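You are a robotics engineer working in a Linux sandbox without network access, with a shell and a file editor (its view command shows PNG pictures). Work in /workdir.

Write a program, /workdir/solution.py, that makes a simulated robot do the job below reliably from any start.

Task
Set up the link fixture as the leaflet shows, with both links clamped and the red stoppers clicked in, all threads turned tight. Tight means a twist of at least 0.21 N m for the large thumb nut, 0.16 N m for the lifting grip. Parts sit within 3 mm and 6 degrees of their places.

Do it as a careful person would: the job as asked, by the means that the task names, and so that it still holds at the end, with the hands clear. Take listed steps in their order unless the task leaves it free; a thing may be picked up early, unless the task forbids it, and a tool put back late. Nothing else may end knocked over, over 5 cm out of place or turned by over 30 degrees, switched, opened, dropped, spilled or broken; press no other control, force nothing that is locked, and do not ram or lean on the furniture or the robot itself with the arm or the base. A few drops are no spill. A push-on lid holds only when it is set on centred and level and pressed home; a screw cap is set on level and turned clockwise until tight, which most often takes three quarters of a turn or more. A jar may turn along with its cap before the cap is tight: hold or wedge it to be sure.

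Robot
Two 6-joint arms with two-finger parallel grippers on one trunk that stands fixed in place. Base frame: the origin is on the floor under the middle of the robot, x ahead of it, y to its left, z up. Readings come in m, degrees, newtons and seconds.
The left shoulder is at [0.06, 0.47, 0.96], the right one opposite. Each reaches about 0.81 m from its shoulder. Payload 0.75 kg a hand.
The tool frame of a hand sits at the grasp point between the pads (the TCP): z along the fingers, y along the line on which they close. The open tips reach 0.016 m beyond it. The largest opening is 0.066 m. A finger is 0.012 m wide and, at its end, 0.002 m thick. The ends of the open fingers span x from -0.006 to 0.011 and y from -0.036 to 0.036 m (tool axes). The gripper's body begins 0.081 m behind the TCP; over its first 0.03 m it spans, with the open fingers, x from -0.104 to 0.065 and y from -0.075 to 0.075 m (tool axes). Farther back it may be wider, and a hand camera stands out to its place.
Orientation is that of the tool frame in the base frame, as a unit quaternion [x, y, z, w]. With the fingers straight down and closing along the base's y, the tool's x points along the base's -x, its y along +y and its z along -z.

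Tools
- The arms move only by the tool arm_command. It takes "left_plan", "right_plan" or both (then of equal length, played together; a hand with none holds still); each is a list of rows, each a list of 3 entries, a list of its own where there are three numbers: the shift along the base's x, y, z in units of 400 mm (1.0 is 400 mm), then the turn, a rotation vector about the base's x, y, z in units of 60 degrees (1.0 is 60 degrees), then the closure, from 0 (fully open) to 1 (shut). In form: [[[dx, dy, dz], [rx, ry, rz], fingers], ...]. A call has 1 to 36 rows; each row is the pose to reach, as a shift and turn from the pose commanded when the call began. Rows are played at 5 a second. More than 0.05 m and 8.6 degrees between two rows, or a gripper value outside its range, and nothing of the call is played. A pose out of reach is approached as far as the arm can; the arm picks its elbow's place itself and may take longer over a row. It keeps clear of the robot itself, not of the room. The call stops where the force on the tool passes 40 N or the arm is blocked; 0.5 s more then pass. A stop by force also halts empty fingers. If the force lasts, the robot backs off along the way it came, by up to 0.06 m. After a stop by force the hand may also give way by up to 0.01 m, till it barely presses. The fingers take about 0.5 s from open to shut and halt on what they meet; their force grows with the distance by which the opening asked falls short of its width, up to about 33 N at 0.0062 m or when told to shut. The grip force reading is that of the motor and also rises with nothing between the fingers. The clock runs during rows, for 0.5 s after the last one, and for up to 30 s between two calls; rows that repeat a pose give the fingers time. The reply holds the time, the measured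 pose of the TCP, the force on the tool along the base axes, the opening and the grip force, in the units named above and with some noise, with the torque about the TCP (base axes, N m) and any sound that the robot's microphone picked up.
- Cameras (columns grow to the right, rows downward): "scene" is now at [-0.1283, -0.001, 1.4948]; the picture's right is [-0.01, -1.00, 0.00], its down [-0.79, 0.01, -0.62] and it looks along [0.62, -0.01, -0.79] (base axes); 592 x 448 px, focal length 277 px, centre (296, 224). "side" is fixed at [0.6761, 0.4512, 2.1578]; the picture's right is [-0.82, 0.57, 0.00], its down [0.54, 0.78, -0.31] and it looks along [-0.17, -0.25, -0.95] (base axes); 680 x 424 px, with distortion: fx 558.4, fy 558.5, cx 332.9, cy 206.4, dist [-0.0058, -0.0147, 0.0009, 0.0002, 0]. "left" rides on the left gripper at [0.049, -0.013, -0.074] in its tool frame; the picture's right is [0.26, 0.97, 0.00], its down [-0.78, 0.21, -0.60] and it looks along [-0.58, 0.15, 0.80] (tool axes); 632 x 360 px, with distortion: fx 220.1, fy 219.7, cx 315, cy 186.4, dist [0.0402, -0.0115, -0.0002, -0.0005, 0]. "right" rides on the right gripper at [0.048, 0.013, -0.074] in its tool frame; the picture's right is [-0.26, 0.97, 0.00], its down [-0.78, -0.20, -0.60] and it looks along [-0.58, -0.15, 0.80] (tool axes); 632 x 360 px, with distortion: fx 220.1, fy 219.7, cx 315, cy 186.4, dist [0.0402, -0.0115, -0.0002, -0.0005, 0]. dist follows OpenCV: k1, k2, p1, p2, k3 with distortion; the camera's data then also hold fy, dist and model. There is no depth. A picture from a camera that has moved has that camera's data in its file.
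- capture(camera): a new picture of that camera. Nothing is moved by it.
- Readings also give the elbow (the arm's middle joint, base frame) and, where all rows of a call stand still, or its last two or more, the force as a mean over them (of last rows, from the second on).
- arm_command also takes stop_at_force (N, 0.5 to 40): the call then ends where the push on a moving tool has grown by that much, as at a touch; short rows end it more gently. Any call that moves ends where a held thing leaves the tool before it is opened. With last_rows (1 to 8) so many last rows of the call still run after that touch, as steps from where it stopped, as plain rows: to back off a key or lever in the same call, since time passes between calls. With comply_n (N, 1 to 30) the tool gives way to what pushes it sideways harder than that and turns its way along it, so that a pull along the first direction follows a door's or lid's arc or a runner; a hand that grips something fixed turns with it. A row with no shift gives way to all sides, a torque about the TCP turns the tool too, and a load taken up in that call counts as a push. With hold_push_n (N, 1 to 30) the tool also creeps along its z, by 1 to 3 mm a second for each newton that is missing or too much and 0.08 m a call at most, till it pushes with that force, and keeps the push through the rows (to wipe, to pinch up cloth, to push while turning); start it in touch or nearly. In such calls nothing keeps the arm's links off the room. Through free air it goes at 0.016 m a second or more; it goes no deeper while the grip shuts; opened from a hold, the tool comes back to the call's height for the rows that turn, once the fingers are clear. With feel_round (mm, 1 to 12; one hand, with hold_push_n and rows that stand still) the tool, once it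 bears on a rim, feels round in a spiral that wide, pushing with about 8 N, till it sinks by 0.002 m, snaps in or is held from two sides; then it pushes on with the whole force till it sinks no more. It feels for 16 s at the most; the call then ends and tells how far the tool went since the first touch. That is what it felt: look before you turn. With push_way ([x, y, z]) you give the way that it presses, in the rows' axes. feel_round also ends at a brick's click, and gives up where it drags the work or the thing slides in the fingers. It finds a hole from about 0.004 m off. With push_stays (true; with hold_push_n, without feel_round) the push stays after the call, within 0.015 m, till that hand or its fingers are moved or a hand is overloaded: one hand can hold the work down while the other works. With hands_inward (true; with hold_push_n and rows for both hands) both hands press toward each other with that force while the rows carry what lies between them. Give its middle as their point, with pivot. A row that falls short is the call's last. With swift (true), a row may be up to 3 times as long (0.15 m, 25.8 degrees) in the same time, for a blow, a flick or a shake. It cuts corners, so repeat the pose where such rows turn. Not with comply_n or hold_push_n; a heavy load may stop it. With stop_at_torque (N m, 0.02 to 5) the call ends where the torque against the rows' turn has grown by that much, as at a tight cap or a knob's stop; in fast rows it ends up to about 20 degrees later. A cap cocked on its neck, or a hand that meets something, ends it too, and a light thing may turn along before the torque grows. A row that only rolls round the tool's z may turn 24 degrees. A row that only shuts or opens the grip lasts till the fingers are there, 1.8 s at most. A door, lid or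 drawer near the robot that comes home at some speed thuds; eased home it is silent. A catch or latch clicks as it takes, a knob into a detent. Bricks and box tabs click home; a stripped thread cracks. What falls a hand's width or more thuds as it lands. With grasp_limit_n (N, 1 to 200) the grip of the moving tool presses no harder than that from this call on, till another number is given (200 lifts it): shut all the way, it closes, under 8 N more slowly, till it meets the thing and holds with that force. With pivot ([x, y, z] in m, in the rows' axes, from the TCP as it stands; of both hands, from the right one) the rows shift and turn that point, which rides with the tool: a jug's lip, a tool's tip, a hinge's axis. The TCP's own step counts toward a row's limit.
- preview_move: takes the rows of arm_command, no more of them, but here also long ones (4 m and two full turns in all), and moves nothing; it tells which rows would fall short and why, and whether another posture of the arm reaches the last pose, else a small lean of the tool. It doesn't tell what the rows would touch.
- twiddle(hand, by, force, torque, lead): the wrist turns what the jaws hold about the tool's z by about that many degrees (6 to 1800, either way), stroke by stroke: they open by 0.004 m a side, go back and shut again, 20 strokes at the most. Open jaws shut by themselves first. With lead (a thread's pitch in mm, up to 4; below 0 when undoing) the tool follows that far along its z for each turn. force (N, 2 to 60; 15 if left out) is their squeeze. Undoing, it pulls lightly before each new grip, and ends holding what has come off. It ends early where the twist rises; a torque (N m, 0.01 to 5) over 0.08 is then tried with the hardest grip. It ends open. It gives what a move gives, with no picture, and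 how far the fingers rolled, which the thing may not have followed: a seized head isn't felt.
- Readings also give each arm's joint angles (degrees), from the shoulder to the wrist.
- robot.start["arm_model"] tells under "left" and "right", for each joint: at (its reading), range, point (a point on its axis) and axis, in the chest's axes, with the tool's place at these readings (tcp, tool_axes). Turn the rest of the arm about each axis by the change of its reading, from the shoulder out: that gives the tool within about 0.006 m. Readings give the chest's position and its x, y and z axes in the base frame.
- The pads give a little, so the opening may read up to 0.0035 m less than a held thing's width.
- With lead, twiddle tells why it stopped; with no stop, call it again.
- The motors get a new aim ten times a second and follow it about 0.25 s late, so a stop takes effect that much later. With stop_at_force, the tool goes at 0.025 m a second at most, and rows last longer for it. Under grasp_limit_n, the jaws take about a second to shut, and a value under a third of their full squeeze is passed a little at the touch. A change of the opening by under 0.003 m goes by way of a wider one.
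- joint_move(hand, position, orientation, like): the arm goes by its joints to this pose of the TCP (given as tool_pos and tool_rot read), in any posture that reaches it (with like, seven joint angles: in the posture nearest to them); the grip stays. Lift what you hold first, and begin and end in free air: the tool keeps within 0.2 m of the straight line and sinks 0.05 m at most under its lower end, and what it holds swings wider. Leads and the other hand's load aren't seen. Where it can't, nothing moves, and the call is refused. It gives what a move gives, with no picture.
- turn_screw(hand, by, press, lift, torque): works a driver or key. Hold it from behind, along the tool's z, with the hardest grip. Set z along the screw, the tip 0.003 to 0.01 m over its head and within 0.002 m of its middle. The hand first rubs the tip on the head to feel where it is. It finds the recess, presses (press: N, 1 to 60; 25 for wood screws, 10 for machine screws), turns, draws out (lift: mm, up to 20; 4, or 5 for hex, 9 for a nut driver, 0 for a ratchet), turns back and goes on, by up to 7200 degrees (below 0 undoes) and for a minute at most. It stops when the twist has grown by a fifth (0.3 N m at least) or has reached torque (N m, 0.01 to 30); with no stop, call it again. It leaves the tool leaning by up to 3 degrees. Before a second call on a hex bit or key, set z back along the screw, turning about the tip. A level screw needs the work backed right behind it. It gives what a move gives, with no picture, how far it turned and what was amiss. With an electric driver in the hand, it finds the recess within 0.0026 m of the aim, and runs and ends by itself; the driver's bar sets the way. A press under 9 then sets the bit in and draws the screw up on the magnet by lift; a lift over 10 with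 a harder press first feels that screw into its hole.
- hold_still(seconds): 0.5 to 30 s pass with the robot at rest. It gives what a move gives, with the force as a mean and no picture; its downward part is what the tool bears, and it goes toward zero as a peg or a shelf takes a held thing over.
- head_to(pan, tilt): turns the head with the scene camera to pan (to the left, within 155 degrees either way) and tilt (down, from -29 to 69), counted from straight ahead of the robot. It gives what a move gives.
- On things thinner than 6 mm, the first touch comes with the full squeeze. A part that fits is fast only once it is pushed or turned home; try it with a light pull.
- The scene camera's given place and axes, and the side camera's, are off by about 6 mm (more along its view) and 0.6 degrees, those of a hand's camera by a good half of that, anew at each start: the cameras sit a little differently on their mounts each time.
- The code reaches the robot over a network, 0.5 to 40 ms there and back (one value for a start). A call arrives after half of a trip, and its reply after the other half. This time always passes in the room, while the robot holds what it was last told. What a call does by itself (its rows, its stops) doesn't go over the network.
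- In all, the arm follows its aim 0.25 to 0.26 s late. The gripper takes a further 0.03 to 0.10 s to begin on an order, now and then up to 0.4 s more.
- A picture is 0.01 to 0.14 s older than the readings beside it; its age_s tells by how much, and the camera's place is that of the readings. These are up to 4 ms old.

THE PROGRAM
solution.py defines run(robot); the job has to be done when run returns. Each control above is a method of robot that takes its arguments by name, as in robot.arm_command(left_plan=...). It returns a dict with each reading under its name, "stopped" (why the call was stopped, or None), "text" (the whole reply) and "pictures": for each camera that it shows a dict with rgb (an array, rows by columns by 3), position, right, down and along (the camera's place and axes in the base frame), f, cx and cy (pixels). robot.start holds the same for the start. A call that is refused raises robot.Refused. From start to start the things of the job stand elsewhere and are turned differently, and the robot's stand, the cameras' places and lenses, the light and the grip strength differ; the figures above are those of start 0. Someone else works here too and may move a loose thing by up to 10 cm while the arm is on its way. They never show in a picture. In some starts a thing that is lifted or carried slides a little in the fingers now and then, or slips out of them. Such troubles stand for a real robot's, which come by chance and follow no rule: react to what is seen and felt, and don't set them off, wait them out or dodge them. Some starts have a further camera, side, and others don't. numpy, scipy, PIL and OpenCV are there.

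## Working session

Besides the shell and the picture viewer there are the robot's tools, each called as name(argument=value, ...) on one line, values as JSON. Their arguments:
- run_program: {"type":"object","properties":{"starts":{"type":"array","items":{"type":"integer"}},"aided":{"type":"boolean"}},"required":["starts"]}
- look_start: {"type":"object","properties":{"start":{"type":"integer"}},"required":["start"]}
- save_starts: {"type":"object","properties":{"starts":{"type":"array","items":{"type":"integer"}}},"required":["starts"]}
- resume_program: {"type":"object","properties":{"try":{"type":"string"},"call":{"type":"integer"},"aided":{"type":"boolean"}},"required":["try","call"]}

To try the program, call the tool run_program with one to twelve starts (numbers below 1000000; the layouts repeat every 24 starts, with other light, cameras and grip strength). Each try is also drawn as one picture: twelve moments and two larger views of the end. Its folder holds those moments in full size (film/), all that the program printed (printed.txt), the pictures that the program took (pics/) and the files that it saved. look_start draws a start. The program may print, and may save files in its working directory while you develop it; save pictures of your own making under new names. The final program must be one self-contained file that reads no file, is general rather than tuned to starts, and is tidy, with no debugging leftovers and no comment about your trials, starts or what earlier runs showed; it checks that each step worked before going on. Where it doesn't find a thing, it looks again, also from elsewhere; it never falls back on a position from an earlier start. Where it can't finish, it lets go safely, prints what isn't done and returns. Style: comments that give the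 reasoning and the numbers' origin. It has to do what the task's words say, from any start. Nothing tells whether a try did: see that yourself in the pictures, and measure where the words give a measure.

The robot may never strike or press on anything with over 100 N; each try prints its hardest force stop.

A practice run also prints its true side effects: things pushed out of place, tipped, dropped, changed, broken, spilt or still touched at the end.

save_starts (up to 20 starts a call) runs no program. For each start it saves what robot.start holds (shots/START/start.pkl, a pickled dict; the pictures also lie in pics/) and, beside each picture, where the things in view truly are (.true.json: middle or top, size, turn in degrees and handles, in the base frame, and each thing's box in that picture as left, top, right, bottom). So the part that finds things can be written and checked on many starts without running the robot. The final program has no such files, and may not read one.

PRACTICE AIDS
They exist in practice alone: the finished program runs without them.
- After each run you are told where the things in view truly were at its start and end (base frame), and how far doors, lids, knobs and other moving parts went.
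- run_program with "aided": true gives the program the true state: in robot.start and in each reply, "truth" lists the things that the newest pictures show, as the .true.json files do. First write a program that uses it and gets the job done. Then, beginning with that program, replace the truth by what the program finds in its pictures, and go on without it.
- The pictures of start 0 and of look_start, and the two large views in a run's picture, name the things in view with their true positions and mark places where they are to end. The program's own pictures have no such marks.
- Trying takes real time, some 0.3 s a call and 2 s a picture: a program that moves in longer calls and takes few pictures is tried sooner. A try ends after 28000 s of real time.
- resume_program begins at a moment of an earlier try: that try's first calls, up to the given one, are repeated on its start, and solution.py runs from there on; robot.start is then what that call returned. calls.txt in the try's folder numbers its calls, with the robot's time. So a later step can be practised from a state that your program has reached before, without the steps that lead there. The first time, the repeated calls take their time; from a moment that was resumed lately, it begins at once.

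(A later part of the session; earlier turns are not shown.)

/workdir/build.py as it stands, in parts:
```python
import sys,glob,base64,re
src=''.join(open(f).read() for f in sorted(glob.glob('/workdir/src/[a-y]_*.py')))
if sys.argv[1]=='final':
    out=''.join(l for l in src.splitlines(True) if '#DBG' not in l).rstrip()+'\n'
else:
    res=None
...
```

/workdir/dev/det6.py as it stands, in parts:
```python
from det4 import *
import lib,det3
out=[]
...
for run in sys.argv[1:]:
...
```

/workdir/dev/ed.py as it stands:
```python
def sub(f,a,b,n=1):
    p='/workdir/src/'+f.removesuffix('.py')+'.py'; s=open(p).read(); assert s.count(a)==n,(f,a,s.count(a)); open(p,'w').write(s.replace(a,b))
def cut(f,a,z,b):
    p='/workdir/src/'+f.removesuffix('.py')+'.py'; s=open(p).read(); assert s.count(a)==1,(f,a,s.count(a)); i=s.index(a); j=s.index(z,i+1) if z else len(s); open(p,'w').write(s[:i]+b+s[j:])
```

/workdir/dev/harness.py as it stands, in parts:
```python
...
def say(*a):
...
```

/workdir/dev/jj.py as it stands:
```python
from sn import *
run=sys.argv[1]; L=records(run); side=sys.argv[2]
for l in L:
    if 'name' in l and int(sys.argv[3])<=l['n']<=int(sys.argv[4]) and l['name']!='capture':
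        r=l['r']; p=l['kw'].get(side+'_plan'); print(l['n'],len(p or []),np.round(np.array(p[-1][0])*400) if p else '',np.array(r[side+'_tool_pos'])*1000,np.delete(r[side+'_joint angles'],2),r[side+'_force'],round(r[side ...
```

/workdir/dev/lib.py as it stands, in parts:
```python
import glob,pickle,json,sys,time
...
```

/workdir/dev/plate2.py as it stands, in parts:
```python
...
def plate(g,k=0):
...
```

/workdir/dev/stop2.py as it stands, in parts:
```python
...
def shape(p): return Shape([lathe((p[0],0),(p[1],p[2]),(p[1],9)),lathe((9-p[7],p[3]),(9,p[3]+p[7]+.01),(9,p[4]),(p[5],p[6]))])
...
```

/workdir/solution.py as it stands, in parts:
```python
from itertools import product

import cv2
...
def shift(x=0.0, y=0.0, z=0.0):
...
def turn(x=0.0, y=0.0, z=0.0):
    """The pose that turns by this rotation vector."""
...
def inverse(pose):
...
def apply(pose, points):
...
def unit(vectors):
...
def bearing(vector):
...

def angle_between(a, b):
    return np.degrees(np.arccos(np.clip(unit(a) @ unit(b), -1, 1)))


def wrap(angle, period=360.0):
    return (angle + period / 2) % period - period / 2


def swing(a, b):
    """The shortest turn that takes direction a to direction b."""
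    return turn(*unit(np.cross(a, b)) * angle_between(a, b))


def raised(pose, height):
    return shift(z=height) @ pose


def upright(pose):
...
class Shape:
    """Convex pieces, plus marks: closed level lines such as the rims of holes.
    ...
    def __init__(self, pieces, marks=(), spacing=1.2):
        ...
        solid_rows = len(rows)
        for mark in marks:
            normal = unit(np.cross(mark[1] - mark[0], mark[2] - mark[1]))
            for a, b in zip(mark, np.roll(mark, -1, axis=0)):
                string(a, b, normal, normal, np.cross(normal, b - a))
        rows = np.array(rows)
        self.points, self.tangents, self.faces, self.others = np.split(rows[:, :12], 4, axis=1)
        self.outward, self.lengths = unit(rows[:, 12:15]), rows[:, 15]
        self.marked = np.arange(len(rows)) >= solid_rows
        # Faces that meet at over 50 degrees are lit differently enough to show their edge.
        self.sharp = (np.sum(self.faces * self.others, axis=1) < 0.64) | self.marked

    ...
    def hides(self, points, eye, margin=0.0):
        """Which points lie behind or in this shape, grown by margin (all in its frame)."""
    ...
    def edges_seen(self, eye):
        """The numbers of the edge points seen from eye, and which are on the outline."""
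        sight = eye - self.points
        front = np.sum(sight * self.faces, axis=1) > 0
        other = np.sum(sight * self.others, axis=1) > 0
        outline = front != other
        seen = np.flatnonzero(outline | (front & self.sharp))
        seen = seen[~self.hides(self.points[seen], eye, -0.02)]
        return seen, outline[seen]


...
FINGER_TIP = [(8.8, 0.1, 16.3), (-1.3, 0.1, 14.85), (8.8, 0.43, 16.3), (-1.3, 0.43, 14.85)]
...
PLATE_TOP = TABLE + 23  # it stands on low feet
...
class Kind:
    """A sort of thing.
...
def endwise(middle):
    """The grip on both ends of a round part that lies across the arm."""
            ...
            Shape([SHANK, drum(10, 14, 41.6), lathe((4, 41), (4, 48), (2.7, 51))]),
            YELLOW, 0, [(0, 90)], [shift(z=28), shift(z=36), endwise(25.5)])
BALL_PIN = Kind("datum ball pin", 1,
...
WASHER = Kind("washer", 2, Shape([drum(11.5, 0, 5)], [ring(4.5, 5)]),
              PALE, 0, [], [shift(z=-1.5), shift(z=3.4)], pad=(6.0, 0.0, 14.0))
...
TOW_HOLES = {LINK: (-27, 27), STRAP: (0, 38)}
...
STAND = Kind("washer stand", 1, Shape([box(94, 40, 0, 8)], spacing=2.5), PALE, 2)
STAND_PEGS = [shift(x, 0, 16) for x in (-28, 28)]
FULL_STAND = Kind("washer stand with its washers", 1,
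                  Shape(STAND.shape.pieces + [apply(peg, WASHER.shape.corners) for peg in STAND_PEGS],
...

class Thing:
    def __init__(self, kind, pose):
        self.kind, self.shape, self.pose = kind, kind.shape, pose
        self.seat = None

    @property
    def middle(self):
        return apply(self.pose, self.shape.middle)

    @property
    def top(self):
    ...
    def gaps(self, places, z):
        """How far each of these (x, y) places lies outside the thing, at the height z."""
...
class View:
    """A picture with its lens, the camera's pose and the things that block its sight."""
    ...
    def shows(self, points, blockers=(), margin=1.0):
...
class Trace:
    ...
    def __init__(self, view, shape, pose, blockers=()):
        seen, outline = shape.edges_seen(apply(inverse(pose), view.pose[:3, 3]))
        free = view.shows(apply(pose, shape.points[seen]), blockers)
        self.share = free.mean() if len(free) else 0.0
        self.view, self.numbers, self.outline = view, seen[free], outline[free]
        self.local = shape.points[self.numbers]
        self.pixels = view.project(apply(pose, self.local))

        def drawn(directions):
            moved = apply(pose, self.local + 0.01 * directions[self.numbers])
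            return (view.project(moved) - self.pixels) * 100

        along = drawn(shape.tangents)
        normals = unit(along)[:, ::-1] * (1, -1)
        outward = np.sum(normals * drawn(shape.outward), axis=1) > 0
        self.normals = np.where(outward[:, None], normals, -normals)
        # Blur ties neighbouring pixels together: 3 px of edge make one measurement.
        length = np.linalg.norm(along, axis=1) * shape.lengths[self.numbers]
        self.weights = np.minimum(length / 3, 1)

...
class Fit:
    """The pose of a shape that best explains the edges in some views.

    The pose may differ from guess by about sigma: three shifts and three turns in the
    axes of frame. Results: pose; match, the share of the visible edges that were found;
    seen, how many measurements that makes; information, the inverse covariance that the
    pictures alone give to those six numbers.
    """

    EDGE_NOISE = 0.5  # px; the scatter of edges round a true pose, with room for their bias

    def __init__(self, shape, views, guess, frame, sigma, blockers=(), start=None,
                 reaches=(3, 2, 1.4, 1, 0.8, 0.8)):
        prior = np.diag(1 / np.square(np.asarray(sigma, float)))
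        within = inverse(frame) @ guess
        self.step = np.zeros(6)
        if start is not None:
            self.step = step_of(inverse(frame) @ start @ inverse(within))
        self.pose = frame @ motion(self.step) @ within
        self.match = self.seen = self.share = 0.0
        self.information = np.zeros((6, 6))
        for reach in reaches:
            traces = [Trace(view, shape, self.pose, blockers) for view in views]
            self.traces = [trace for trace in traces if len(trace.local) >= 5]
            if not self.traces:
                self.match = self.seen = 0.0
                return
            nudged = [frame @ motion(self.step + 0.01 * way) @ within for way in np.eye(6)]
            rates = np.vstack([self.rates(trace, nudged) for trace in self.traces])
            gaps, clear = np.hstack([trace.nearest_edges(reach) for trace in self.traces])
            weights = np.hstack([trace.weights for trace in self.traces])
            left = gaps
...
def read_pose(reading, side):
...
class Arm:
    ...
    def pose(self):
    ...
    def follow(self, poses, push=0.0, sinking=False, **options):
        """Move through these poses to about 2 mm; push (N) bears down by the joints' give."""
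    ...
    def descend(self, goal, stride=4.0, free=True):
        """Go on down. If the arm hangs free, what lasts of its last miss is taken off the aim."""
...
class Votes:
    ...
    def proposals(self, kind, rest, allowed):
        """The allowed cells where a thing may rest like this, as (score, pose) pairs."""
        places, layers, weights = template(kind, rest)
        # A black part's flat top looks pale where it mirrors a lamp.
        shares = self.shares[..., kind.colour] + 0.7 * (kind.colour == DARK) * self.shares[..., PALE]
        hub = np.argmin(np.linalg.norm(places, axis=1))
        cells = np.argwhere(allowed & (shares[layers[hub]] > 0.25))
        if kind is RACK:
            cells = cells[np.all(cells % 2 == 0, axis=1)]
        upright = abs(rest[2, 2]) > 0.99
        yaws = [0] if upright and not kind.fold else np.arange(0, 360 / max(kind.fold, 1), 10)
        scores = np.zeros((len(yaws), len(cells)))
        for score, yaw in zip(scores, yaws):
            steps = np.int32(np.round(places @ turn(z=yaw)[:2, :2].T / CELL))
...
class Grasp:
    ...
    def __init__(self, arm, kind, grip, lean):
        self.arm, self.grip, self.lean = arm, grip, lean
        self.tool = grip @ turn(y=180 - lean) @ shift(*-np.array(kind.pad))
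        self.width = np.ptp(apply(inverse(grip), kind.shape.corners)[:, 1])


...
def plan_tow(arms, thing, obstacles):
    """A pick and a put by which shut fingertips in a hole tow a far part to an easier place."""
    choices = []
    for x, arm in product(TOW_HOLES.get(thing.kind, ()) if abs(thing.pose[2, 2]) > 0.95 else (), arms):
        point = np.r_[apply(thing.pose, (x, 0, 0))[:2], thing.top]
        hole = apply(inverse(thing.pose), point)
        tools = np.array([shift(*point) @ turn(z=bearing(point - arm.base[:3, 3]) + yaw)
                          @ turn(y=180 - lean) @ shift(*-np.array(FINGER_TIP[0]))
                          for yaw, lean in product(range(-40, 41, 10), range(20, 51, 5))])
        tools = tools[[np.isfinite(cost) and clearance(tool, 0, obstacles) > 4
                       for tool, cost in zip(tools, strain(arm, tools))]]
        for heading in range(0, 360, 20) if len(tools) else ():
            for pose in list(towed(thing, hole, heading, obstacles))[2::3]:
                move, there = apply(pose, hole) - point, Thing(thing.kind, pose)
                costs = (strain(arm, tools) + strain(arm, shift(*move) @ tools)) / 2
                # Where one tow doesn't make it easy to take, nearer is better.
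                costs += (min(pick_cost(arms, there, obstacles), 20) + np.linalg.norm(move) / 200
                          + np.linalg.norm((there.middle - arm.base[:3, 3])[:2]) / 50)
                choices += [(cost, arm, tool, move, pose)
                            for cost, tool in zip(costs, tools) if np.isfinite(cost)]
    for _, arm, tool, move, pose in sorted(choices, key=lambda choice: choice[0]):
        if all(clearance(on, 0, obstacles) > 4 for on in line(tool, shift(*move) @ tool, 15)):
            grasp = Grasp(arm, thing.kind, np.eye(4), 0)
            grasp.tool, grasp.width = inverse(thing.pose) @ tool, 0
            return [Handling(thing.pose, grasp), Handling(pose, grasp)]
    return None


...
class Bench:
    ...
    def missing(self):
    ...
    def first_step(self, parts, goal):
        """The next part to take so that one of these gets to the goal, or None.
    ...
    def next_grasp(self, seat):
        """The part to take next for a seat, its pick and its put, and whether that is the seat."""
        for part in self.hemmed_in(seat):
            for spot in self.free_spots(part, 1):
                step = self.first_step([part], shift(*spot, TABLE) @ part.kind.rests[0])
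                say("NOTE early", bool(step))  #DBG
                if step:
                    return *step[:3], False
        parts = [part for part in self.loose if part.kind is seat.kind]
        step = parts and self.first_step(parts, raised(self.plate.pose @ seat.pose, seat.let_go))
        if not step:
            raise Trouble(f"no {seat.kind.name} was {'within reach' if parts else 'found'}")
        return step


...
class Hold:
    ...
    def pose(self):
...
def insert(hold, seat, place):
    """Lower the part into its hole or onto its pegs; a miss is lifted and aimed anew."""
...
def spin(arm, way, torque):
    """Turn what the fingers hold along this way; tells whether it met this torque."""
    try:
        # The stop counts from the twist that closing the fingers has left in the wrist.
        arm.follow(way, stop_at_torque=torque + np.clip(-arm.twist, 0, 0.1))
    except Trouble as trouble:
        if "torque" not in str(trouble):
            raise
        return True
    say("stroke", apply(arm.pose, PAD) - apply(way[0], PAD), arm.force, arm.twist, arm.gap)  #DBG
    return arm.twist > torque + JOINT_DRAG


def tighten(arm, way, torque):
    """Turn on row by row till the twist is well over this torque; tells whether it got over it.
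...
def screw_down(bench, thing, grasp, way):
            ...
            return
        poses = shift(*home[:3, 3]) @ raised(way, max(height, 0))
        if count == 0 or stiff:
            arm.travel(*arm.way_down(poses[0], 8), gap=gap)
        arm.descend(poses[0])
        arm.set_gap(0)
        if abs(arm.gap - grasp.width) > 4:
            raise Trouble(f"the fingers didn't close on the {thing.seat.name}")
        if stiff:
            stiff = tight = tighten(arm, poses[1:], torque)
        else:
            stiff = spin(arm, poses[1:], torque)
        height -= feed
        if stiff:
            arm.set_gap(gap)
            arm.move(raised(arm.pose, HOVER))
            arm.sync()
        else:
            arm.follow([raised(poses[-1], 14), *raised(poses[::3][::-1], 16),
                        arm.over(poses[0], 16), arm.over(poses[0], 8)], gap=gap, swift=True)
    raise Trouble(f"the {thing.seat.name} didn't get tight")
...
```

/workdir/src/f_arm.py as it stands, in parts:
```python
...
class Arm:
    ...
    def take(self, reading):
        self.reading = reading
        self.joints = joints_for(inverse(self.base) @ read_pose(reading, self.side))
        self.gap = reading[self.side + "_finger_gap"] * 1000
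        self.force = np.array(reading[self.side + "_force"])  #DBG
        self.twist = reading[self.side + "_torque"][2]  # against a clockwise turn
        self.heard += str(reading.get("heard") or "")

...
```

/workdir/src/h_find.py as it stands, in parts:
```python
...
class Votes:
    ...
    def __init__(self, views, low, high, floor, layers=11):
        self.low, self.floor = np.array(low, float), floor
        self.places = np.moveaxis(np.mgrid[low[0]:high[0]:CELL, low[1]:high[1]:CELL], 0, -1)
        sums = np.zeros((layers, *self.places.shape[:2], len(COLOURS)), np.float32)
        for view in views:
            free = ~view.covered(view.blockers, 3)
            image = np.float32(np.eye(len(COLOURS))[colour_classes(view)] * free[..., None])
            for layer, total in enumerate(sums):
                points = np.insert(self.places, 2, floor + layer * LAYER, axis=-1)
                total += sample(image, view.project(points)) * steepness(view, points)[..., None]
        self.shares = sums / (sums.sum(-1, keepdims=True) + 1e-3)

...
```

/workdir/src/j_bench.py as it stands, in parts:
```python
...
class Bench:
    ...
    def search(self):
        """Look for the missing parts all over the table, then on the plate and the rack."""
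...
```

```bash
cd /workdir/dev; export OMP_NUM_THREADS=1; sed -i "s/print(l\['n'\],len/print(l['n'],r['time_s'],len/" jj.py; python jj.py 021_start38 right 763 779; python jj.py 021_start44 right 805 818;  rm -f ../pics/a.png; python sn.py 110 1.5 021_start38:760,769,784,806
```

```text
763 1348.2 2 [-0.  0. -3.] [ 549.  -102.7  823.7] [37.3 48.  62.4 -1.5 49.8 -4.5] [-2.2, -2.6, 10.8] 28.0
764 1348.9 1 [ 1.  2. 12.] [ 548.9 -102.7  824. ] [37.3 48.3 61.8 -1.6 50.6 -4.1] [-4.1, -3.8, -3.9] 28.0
765 1350.1 2 [0. 0. 0.] [ 549.1 -102.1  824.9] [37.4 48.3 61.5 -1.8 50.9 -4. ] [-1.0, -0.9, 0.1] 44.0
766 1351.8 6 [ 2.  2. 58.] [ 549.5 -101.3  862. ] [37.5 46.2 58.  -2.1 57.1 -3.8] [0.9, 0.8, -2.5] 44.0
768 1355.2 6 [ -5.  -5. -34.] [ 546.4 -102.   851.9] [37.3 42.6 68.2 -0.8 44.9 -2.7] [1.8, 2.2, 1.3] 66.1
770 1360.2 20 [  2.  -2. -27.] [ 550.9 -104.2  829.6] [ 29.4  62.6  33.5  23.3  80.  -85.7] [1.1, 0.8, 0.5] 43.8
771 1361.5 4 [-1. -2. -9.] [ 547.5 -106.7  813.4] [ 29.3  62.7  36.5  23.5  77.8 -86.7] [2.4, 1.6, 1.3] 43.8
772 1362.6 2 [0. 0. 0.] [ 547.5 -106.7  813.4] [ 29.3  62.7  36.5  23.5  77.8 -86.7] [-4.9, -2.3, -0.4] 28.7
773 1367.8 19 [-2.  7.  5.] [546.3 -99.6 822.5] [ 45.2  61.5  37.8 -25.8  76.7  82. ] [-5.1, -5.9, 1.1] 28.7
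774 1371.3 12 [ 3. -5.  4.] [ 547.6 -105.4  825.6] [ 29.4  61.5  36.5  23.7  78.4 -86.1] [-5.6, -3.0, -0.2] 43.9
775 1372.6 4 [ 1. -1. -8.] [ 548.5 -106.1  818.9] [ 29.3  62.3  36.2  23.6  78.1 -86.4] [-4.2, -2.4, -0.3] 43.9
776 1373.8 2 [0. 0. 0.] [ 549.  -105.6  818.8] [ 29.3  62.3  36.2  23.7  77.9 -86.8] [-1.9, -1.2, 0.9] 0.0
777 1375.7 7 [ 2.  4. 68.] [ 549.6 -103.8  860.1] [ 29.4  61.2  30.5  23.2  84.1 -83.7] [4.3, 2.0, -1.1] 7.6
778 1376.5 0  [ 549.3 -104.3  857.4] [ 29.5  61.2  31.1  23.   83.7 -83.9] [-1.6, -0.2, -1.5] 7.6
779 1382.8 27 [-64.  23.  12.] [487.1 -83.9 863.7] [ 46.9  45.8  57.8 -15.   69.6  66.4] [4.9, 5.4, 0.3] 66.3
806 1445.7 7 [ -2.  -0. -30.] [ 544.3 -105.6  855.3] [36.8 46.6 58.1  0.7 58.8  1.7] [-4.5, -2.8, -0.5] 66.0
808 1450.7 20 [ -0.  -2. -27.] [ 543.1 -104.5  830.1] [ 32.3  58.9  39.1  15.3  76.8 -77.2] [-1.4, -1.1, 1.0] 43.6
809 1452.0 4 [-0.  0. -8.] [ 543.8 -104.3  823.7] [ 32.2  59.4  39.5  15.4  75.9 -77.4] [0.2, -0.1, 0.7] 43.6
810 1453.1 2 [0. 0. 0.] [ 544.3 -104.3  823.5] [ 32.2  59.4  39.5  15.4  75.8 -77.4] [1.0, 1.0, 2.4] 28.8
811 1457.5 19 [-1.  2. -1.] [ 541.8 -101.4  822.2] [ 41.9  60.   38.3 -14.   76.7  81.2] [-7.4, -5.0, 2.6] 28.8
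812 1460.6 12 [ 1. -3.  9.] [ 541.9 -104.7  828.4] [ 32.3  59.4  38.4  15.2  77.7 -76.7] [-4.9, -2.9, 0.9] 44.5
813 1462.0 4 [ 1.  0. -8.] [ 544.2 -103.6  822.8] [ 32.3  60.   38.4  15.3  76.6 -77. ] [1.3, 1.5, 1.5] 44.5
814 1463.1 2 [0. 0. 0.] [ 544.1 -104.   822. ] [ 32.1  60.   38.6  15.7  76.4 -77.2] [0.2, 0.9, 3.5] 27.7
815 1467.4 19 [-2.  3. -1.] [ 541.5 -101.3  820.7] [ 41.9  60.4  37.6 -13.9  77.2  81.4] [-7.1, -4.6, 1.6] 27.7
816 1470.6 12 [ 1. -3.  9.] [ 542.6 -103.7  828. ] [ 32.3  59.6  38.2  15.5  77.5 -76.9] [-2.0, -0.3, 1.2] 44.0
817 1471.9 4 [ 0. -1. -8.] [ 544.2 -104.4  822.7] [ 32.1  59.7  38.9  15.6  76.3 -77.4] [1.8, 0.8, 1.3] 44.0
818 1473.6 2 [0. 0. 0.] [ 544.4 -104.7  821.6] [ 32.1  60.   38.7  15.6  76.4 -77.4] [2.6, 1.5, 8.5] 27.8
```

View /workdir/pics/a.png

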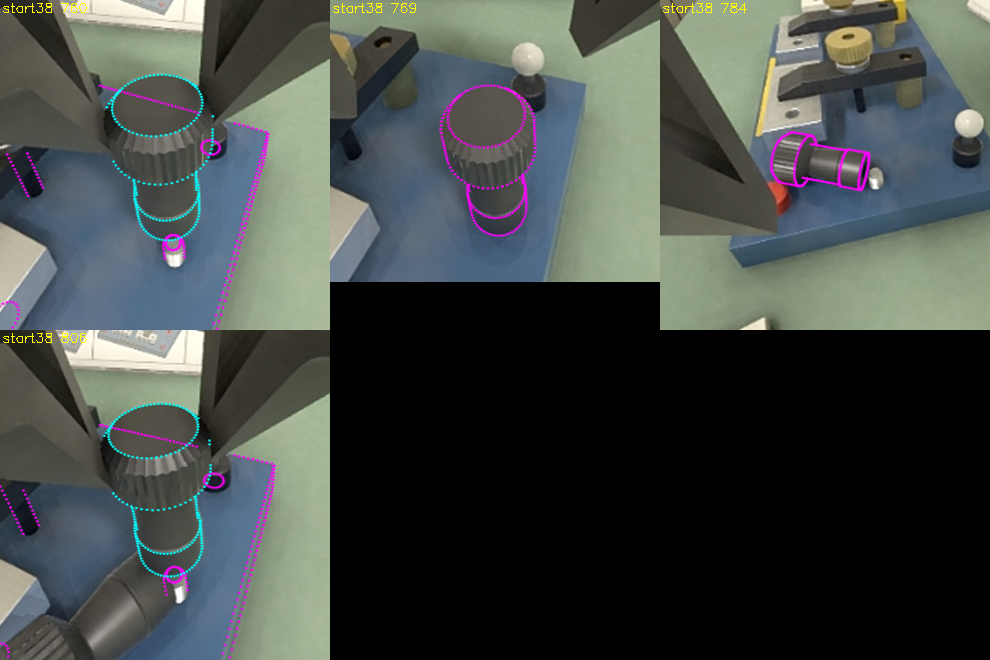

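```bash
cd /workdir; cat > dev/tight.py <<'EOF'
import sys,re
for run in sys.argv[1:]:
    out=[]
    for l in open(f'/workdir/runs/{run}/say.txt'):
        w=l.split()
        if len(w)<3: continue
        if w[2]=='==': kind=w[4]; on=False
        if w[2]=='sweep' and kind in('nut','grip'): out.append([f'{kind} {w[3][0]}{w[4]}',0,'']); on=True
        if w[2]=='stroke': out[-1][1]+=1
        if w[2]=='snug': out[-1][2]+=' '+w[-1].replace('0.','.')
        if 'torque grew' in l: out[-1][2]+=' T'
        if 'crack' in l: out[-1][2]+=' CRACK'
        if w[2]=='seated' and on and out[-1][2]: out[-1][2]+=' h'+re.search(r'\[(.*?)\]',l).group(1).split()[2]
    print(run[4:],' | '.join('%s %d%s'%tuple(o) for o in out))
EOF
python dev/tight.py 021_start{26,28,33,36,38,40,44}; for r in 26 28 33 36 38 40 44; do grep -c 'NOTE plate' runs/021_start$r/say.txt; tail -1 runs/021_start$r/say.txt; done | tr '\n' ' '
```

```text
start26 nut l25 19 T h-1.7 .24 .24 .42 h-1.3 | nut l10 15 T h-2.1 .41 .33 .23 .14 .48 h-1.8 | grip r15 11 T h-.46 .54 h-.91 | grip l10 10 .32 .65 h-.58
start28 nut r25 19 T h-1.3 .20 .20 .43 h-.86 | nut l10 15 T h-1.6 .30 .38 .52 h-.94 | grip r10 10 T h-1.0 .43 h-.72 | grip l10 9 T h-.09 .31 .43 h-1.1
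start33 nut r35 24 T h-1.4 .28 .08 .37 .45 h-.68 | nut l25 19 T h-1.6 .31 .46 h-1.0 | grip r20 11 T h-1.7 .54 h-.73 | grip l10 9 T h-.68 .35 .53 h-1.1
start36 nut l35 27 T h-1.6 .24 .15 .30 .32 .32 .23 .15 .19 .42 h-.81 | nut l20 17 T h-1.6 .38 .44 h-.88 | grip r30 12 T h-.42 .31 .57 h.18 | grip l10 9 T h-.52 .45 h-1.1
start38 nut r35 22 T h-1.5 .37 .41 .32 .20 .26 .45 h-.90 | nut l25 21 T h-1.6 .27 .16 .41 .47 h-1.4 | grip r25 1 | grip r25 9 T h.07 .56 h.03
start40 nut l30 17 T h-1.4 .26 .17 .36 .41 .43 h-1.4 | nut l10 15 T h-2.0 .19 .04 .38 .39 .24 .15 .21 .33 .24 .14 .26 .33 .19 .13 .37 .32 .23 .11 T h-1.6 .35 .22 .13 .32 .34 .21 .05 .39 .28 .16 .01 .42 h-1.4 | grip r15 9 T h-.71 .26 .62 h-.34 | grip l10 9 T h-1.2 .37 h-1.4
start44 nut r30 22 T h-1.0 .23 .29 .41 .47 h-1.0 | nut l30 19 T h-1.3 .44 h-.95 | grip r15 10 .25 .62 h.20 | grip l10 9 T h-1.0 .40 h-1.0
2 887 1690s end wall 3875.67 3 865 1645s end wall 3689.21 1 952 1796s end wall 4002.96 2 961 1814s end wall 4142.11 0 934 1670s end wall 3673.88 3 931 1944s end wall 4173.23 4 936 1729s end wall 3803.55 
```

```bash
cd /workdir; cat > /tmp/e4.py <<'EOF'
import sys; sys.path.insert(0,'/workdir/dev')
from ed import *
sub('l_mount','''        if stiff:
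            stiff = tight = tighten(arm, poses[1:], torque)
        else:
            stiff = spin(arm, poses[1:], torque)
''','''        # A hand that has closed low stays low, or it would lift the part off its first thread.
        stroke = raised(poses[1:], min((arm.pose - poses[0])[2, 3], 0))
        if stiff:
            stiff = tight = tighten(arm, stroke, torque)
        else:
            stiff = spin(arm, stroke, torque)
''')
sub('l_mount','arm.follow(way, stop_at_torque=','arm.follow(way, push=2, stop_at_torque=')
sub('c_parts','''YELLOW, 0, [(0, 90)], [shift(z=28), shift(z=36), endwise(25.5)])''','''YELLOW, 0, [(0, 90)], [shift(z=24), shift(z=28), shift(z=36), endwise(25.5)])''')
sub('j_bench','''        step = parts and self.first_step(parts,''','''        # One that has fallen on the plate goes first, since it may lie in the way.
        parts = [part for part in parts if self.plate.gaps(part.middle[:2], PLATE_TOP) < 1] or parts
        step = parts and self.first_step(parts,''')
sub('a_math','''from itertools import product
''','''"""Set up the link fixture as its leaflet shows.

The leaflet's order is: four locating pins, two heel posts, the setting block and the datum
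ball pin, two red stoppers (clicked in), two links, two straps, two washers, two thumb nuts
and two lifting grips (both kinds turned tight).

The arms' readings are off by millimetres and degrees, far more than a pin's play in its
hole. So each arm first calibrates itself with its hand camera against the plate, and the
same pictures chart the table. Then, for each seat:
  - a grasp is planned from the chart, with a change of hands or a tow where reach needs it;
  - the part is looked at again just before the fingers close, since it may have been moved;
  - over the seat, one picture gives both the held part and the plate, so errors cancel;
  - the part is lowered, and its depth tells whether it went in;
  - a last look, a snap or the twist tells whether the step is done.
A step that goes wrong ends with a look round, and is planned anew from what that shows.
"""

from itertools import product
''')
EOF
python /tmp/e4.py; python build.py final; awk 'length>100{print FILENAME":"FNR": "$0}' src/*.py | grep -v DBG; python - <<'EOF'
import ast,re,collections
s=open('/workdir/solution.py').read(); t=ast.parse(s)
load=collections.Counter(); store=set()
for n in ast.walk(t):
    if isinstance(n,ast.Name): (load.update([n.id]) if isinstance(n.ctx,ast.Load) else store.add(n.id))
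    if isinstance(n,ast.Attribute): (load.update([n.attr]) if isinstance(n.ctx,ast.Load) else store.add(n.attr))
    if isinstance(n,(ast.FunctionDef,ast.ClassDef)): store.add(n.name)
    if isinstance(n,ast.arg): store.add(n.arg)
print([x for x in store if not load[x]])
EOF
```

```text
2115 lines
src/c_parts.py:109:                   Shape(STAND.shape.pieces + [apply(peg, WASHER.shape.corners) for peg in STAND_PEGS],
src/f_arm.py:54:         self.mount = inverse(read_pose(robot.start, side)) @ View(robot.start["pictures"][side]).pose
src/f_arm.py:73:         flex[..., 2] = errors[7] * np.sin(np.radians(joints[..., 1] + joints[..., 2] + joints[..., 4]))
src/f_arm.py:199:         leans = [(-2, 0), (-3, 0), (-3, 0), (-2, 3), (-2, 3), (-2, -3), (-2, -3), (1.5, 0), (1.5, 0),
src/h_find.py:15:     return np.select([red > 0.55, yellow, blue - red > 0.3, light < np.where(grey, -0.45, -1.15), grey],
src/h_find.py:44:         shares = self.shares[..., kind.colour] + 0.7 * (kind.colour == DARK) * self.shares[..., PALE]
src/h_find.py:54:             i, j = np.moveaxis((cells[:, None] + steps).clip(0, np.array(self.places.shape[:2]) - 1),
src/i_plan.py:162:     for x, arm in product(TOW_HOLES.get(thing.kind, ()) if abs(thing.pose[2, 2]) > 0.95 else (), arms):
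src/j_bench.py:176:         """Look closely at the largest patches that no known thing explains, while any is missing."""
src/k_hold.py:94:         frame = shift(*apply(view.tool, self.thing.kind.pad)) @ turn(z=bearing(view.tool[:3, 1]) - 90)
src/l_mount.py:47:         arm.descend(raised(arm.aim, seat.let_go - 3 - (arm.aim @ hold.inside - home)[2, 3]), free=False)
src/l_mount.py:110:         tool = shift(*np.r_[thing.middle[:2], thing.top] - apply(arm.pose, FINGER_TIP[0])) @ arm.pose
['run', '__init__', '_', 'total', 'swing']
```

```bash
cd /workdir; cat > /tmp/e5.py <<'EOF'
import sys; sys.path.insert(0,'/workdir/dev')
from ed import *
cut('a_math','def swing(','def raised(','')
cut('a_math','def angle_between(','def wrap(','angle_between = lambda a, b: np.degrees(np.arccos(np.clip(unit(a) @ unit(b), -1, 1)))  #DBG\n')
cut('c_parts','FULL_STAND = ','\n\nclass Thing','''FULL_STAND = Kind("washer stand with its washers", 1, Shape(
    STAND.shape.pieces + [apply(peg, WASHER.shape.corners) for peg in STAND_PEGS], spacing=2.5),
    PALE, 2)
''')
sub('f_arm','''        self.mount = inverse(read_pose(robot.start, side)) @ View(robot.start["pictures"][side]).pose
        self.read_mount = self.mount
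''','''        camera = View(robot.start["pictures"][side]).pose
        self.mount = self.read_mount = inverse(read_pose(robot.start, side)) @ camera
''')
sub('f_arm','''np.sin(np.radians(joints[..., 1] + joints[..., 2] + joints[..., 4]))''','''np.sin(np.radians(joints[..., [1, 2, 4]].sum(-1)))''')
sub('f_arm','''        leans = [(-2, 0), (-3, 0), (-3, 0), (-2, 3), (-2, 3), (-2, -3), (-2, -3), (1.5, 0), (1.5, 0),
                 (0, 0)]''','''        leans = [(-2, 0), (-3, 0), (-3, 0), (-2, 3), (-2, 3), (-2, -3), (-2, -3),
                 (1.5, 0), (1.5, 0), (0, 0)]''')
sub('h_find','''    return np.select([red > 0.55, yellow, blue - red > 0.3, light < np.where(grey, -0.45, -1.15), grey],
''','''    dark = light < np.where(grey, -0.45, -1.15)
    return np.select([red > 0.55, yellow, blue - red > 0.3, dark, grey],
''')
sub('h_find','''        # A black part's flat top looks pale where it mirrors a lamp.
        shares = self.shares[..., kind.colour] + 0.7 * (kind.colour == DARK) * self.shares[..., PALE]
''','''        glare = 0.7 * (kind.colour == DARK)  # a black top looks pale where it mirrors a lamp
        shares = self.shares[..., kind.colour] + glare * self.shares[..., PALE]
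''')
sub('h_find','''            i, j = np.moveaxis((cells[:, None] + steps).clip(0, np.array(self.places.shape[:2]) - 1),
                               -1, 0)
''','''            last = np.array(self.places.shape[:2]) - 1
            i, j = np.moveaxis((cells[:, None] + steps).clip(0, last), -1, 0)
''')
sub('i_plan','''    choices = []
    for x, arm in product(TOW_HOLES.get(thing.kind, ()) if abs(thing.pose[2, 2]) > 0.95 else (), arms):
''','''    if thing.kind not in TOW_HOLES or not upright(thing.pose):
        return None
    choices = []
    for x, arm in product(TOW_HOLES[thing.kind], arms):
''')
sub('j_bench','"""Look closely at the largest patches that no known thing explains, while any is missing."""','"""While a part is missing, look closely at the patches that no known thing explains."""')
sub('k_hold','''        frame = shift(*apply(view.tool, self.thing.kind.pad)) @ turn(z=bearing(view.tool[:3, 1]) - 90)
''','''        pad = apply(view.tool, self.thing.kind.pad)
        frame = shift(*pad) @ turn(z=bearing(view.tool[:3, 1]) - 90)
''')
sub('l_mount','''        arm.descend(raised(arm.aim, seat.let_go - 3 - (arm.aim @ hold.inside - home)[2, 3]), free=False)
''','''        height = (arm.aim @ hold.inside - home)[2, 3]
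        arm.descend(raised(arm.aim, seat.let_go - 3 - height), free=False)
''')
sub('l_mount','''        tool = shift(*np.r_[thing.middle[:2], thing.top] - apply(arm.pose, FINGER_TIP[0])) @ arm.pose
''','''        cap = np.r_[thing.middle[:2], thing.top]
        tool = shift(*cap - apply(arm.pose, FINGER_TIP[0])) @ arm.pose
''')
sub('d_fit','''    seen, how many measurements that makes; information, the inverse covariance that the
    pictures alone give to those six numbers.
''','''    seen, how many measurements that makes; share, how much of the shape was in sight.
''')
sub('d_fit','        self.information = np.zeros((6, 6))\n','')
sub('d_fit','self.information','information',2)
sub('d_fit','self.traces','traces',6)
sub('d_fit','seen, outline = shape.edges_seen','seen = shape.edges_seen')
sub('d_fit','self.view, self.numbers, self.outline = view, seen[free], outline[free]','self.view, numbers = view, seen[free]')
sub('d_fit','self.numbers','numbers',3)
sub('b_shape','''"""The numbers of the edge points seen from eye, and which are on the outline."""''','''"""The numbers of the points that eye sees on the outline and on sharp edges."""''')
sub('b_shape','''        outline = front != other
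        seen = np.flatnonzero(outline | (front & self.sharp))
        seen = seen[~self.hides(self.points[seen], eye, -0.02)]
        return seen, outline[seen]
''','''        seen = np.flatnonzero((front != other) | (front & self.sharp))
        return seen[~self.hides(self.points[seen], eye, -0.02)]
''')
sub('b_shape','self.marked','marked',2)
sub('i_plan','self.arm, self.grip, self.lean = arm, grip, lean','self.arm, self.lean = arm, lean')
EOF
python /tmp/e5.py; python build.py final; cat > dev/unused.py <<'EOF'
import ast
t=ast.parse(open('/workdir/solution.py').read())
A=[n for n in ast.walk(t) if isinstance(n,ast.Attribute)]
print({n.attr for n in A if isinstance(n.ctx,ast.Store)}-{n.attr for n in A if isinstance(n.ctx,ast.Load)})
import builtins
N=[n for n in ast.walk(t) if isinstance(n,ast.Name)]
defs={n.id for n in N if isinstance(n.ctx,ast.Store)}|{n.name for n in ast.walk(t) if isinstance(n,(ast.FunctionDef,ast.ClassDef,ast.ExceptHandler))}|{n.arg for n in ast.walk(t) if isinstance(n,ast.arg)}
loads={n.id for n in N if isinstance(n.ctx,ast.Load)}
print('undefined',loads-defs-set(dir(builtins)),'unused',defs-loads-{n.attr for n in A})
EOF
python dev/unused.py; cd dev; export OMP_NUM_THREADS=1; (timeout 200 python pl.py 19 20 12 > /tmp/p1.txt 2>&1 &  timeout 200 python det6.py 019_start17 > /tmp/p2.txt 2>&1;  timeout 200 python pl.py 17 >> /tmp/p2.txt 2>&1; wait); cat /tmp/p1.txt /tmp/p2.txt | cut -c1-400; cd ..; python build.py exp12
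```

```text
2108 lines
{'low', 'reading'}
undefined {'least_squares', 'product', 'np', 'Rotation', 'cv2', 'ConvexHull'} unused {None, '__init__', '_', 'run', 'total'}
19 [477.  18.] 0: link 657,264 l0T 0.0+0.0 > link 599,395 l20 0.6+0.5; (16s)
20 [543.   9.] 0:  post 692,264 l115 0.5+0.6 >  post 400,190 l50 3.4+1.8; (20s)
12 [561.  74.] 0:  post 527,483 l50 3.5+1.9; strap 752,-272 r0T 0.0+0.0 > strap 614,-250 r25 0.3+0.4 > strap 400,90 l25 0.7+0.3; (21s)
019_start17 [] link[.77 .17] strap[ .85  .69  .78  .8  -.72 -.72 -.77 -.75] link[.72 .36] strap[ .72  .54  .62  .62 -.1  -.09 -.02  .06] block[.82 .7 ]  block 709 -423 t0 0.97/0.96
17 [567.  19.] 0: strap 587,-249 r35 3.2+2.2; strap 668,-220 r0T 0.0+0.0 > strap 576,-297 r15 0.8+0.1 > strap 410,30 l30 0.7+0.5; (12s)
2205 lines
```

```bash
cd /workdir; python - <<'EOF'
import sys; sys.path.insert(0,'/workdir/dev')
from ed import *
sub('h_find','self.low, self.floor = np.array(low, float), floor','self.floor = floor')
sub('f_arm','        self.reading = reading\n','')
EOF
grep -n "\.reading\|\.low\b" src/*.py dev/harness.py; python build.py exp12
```

```text
2204 lines
```

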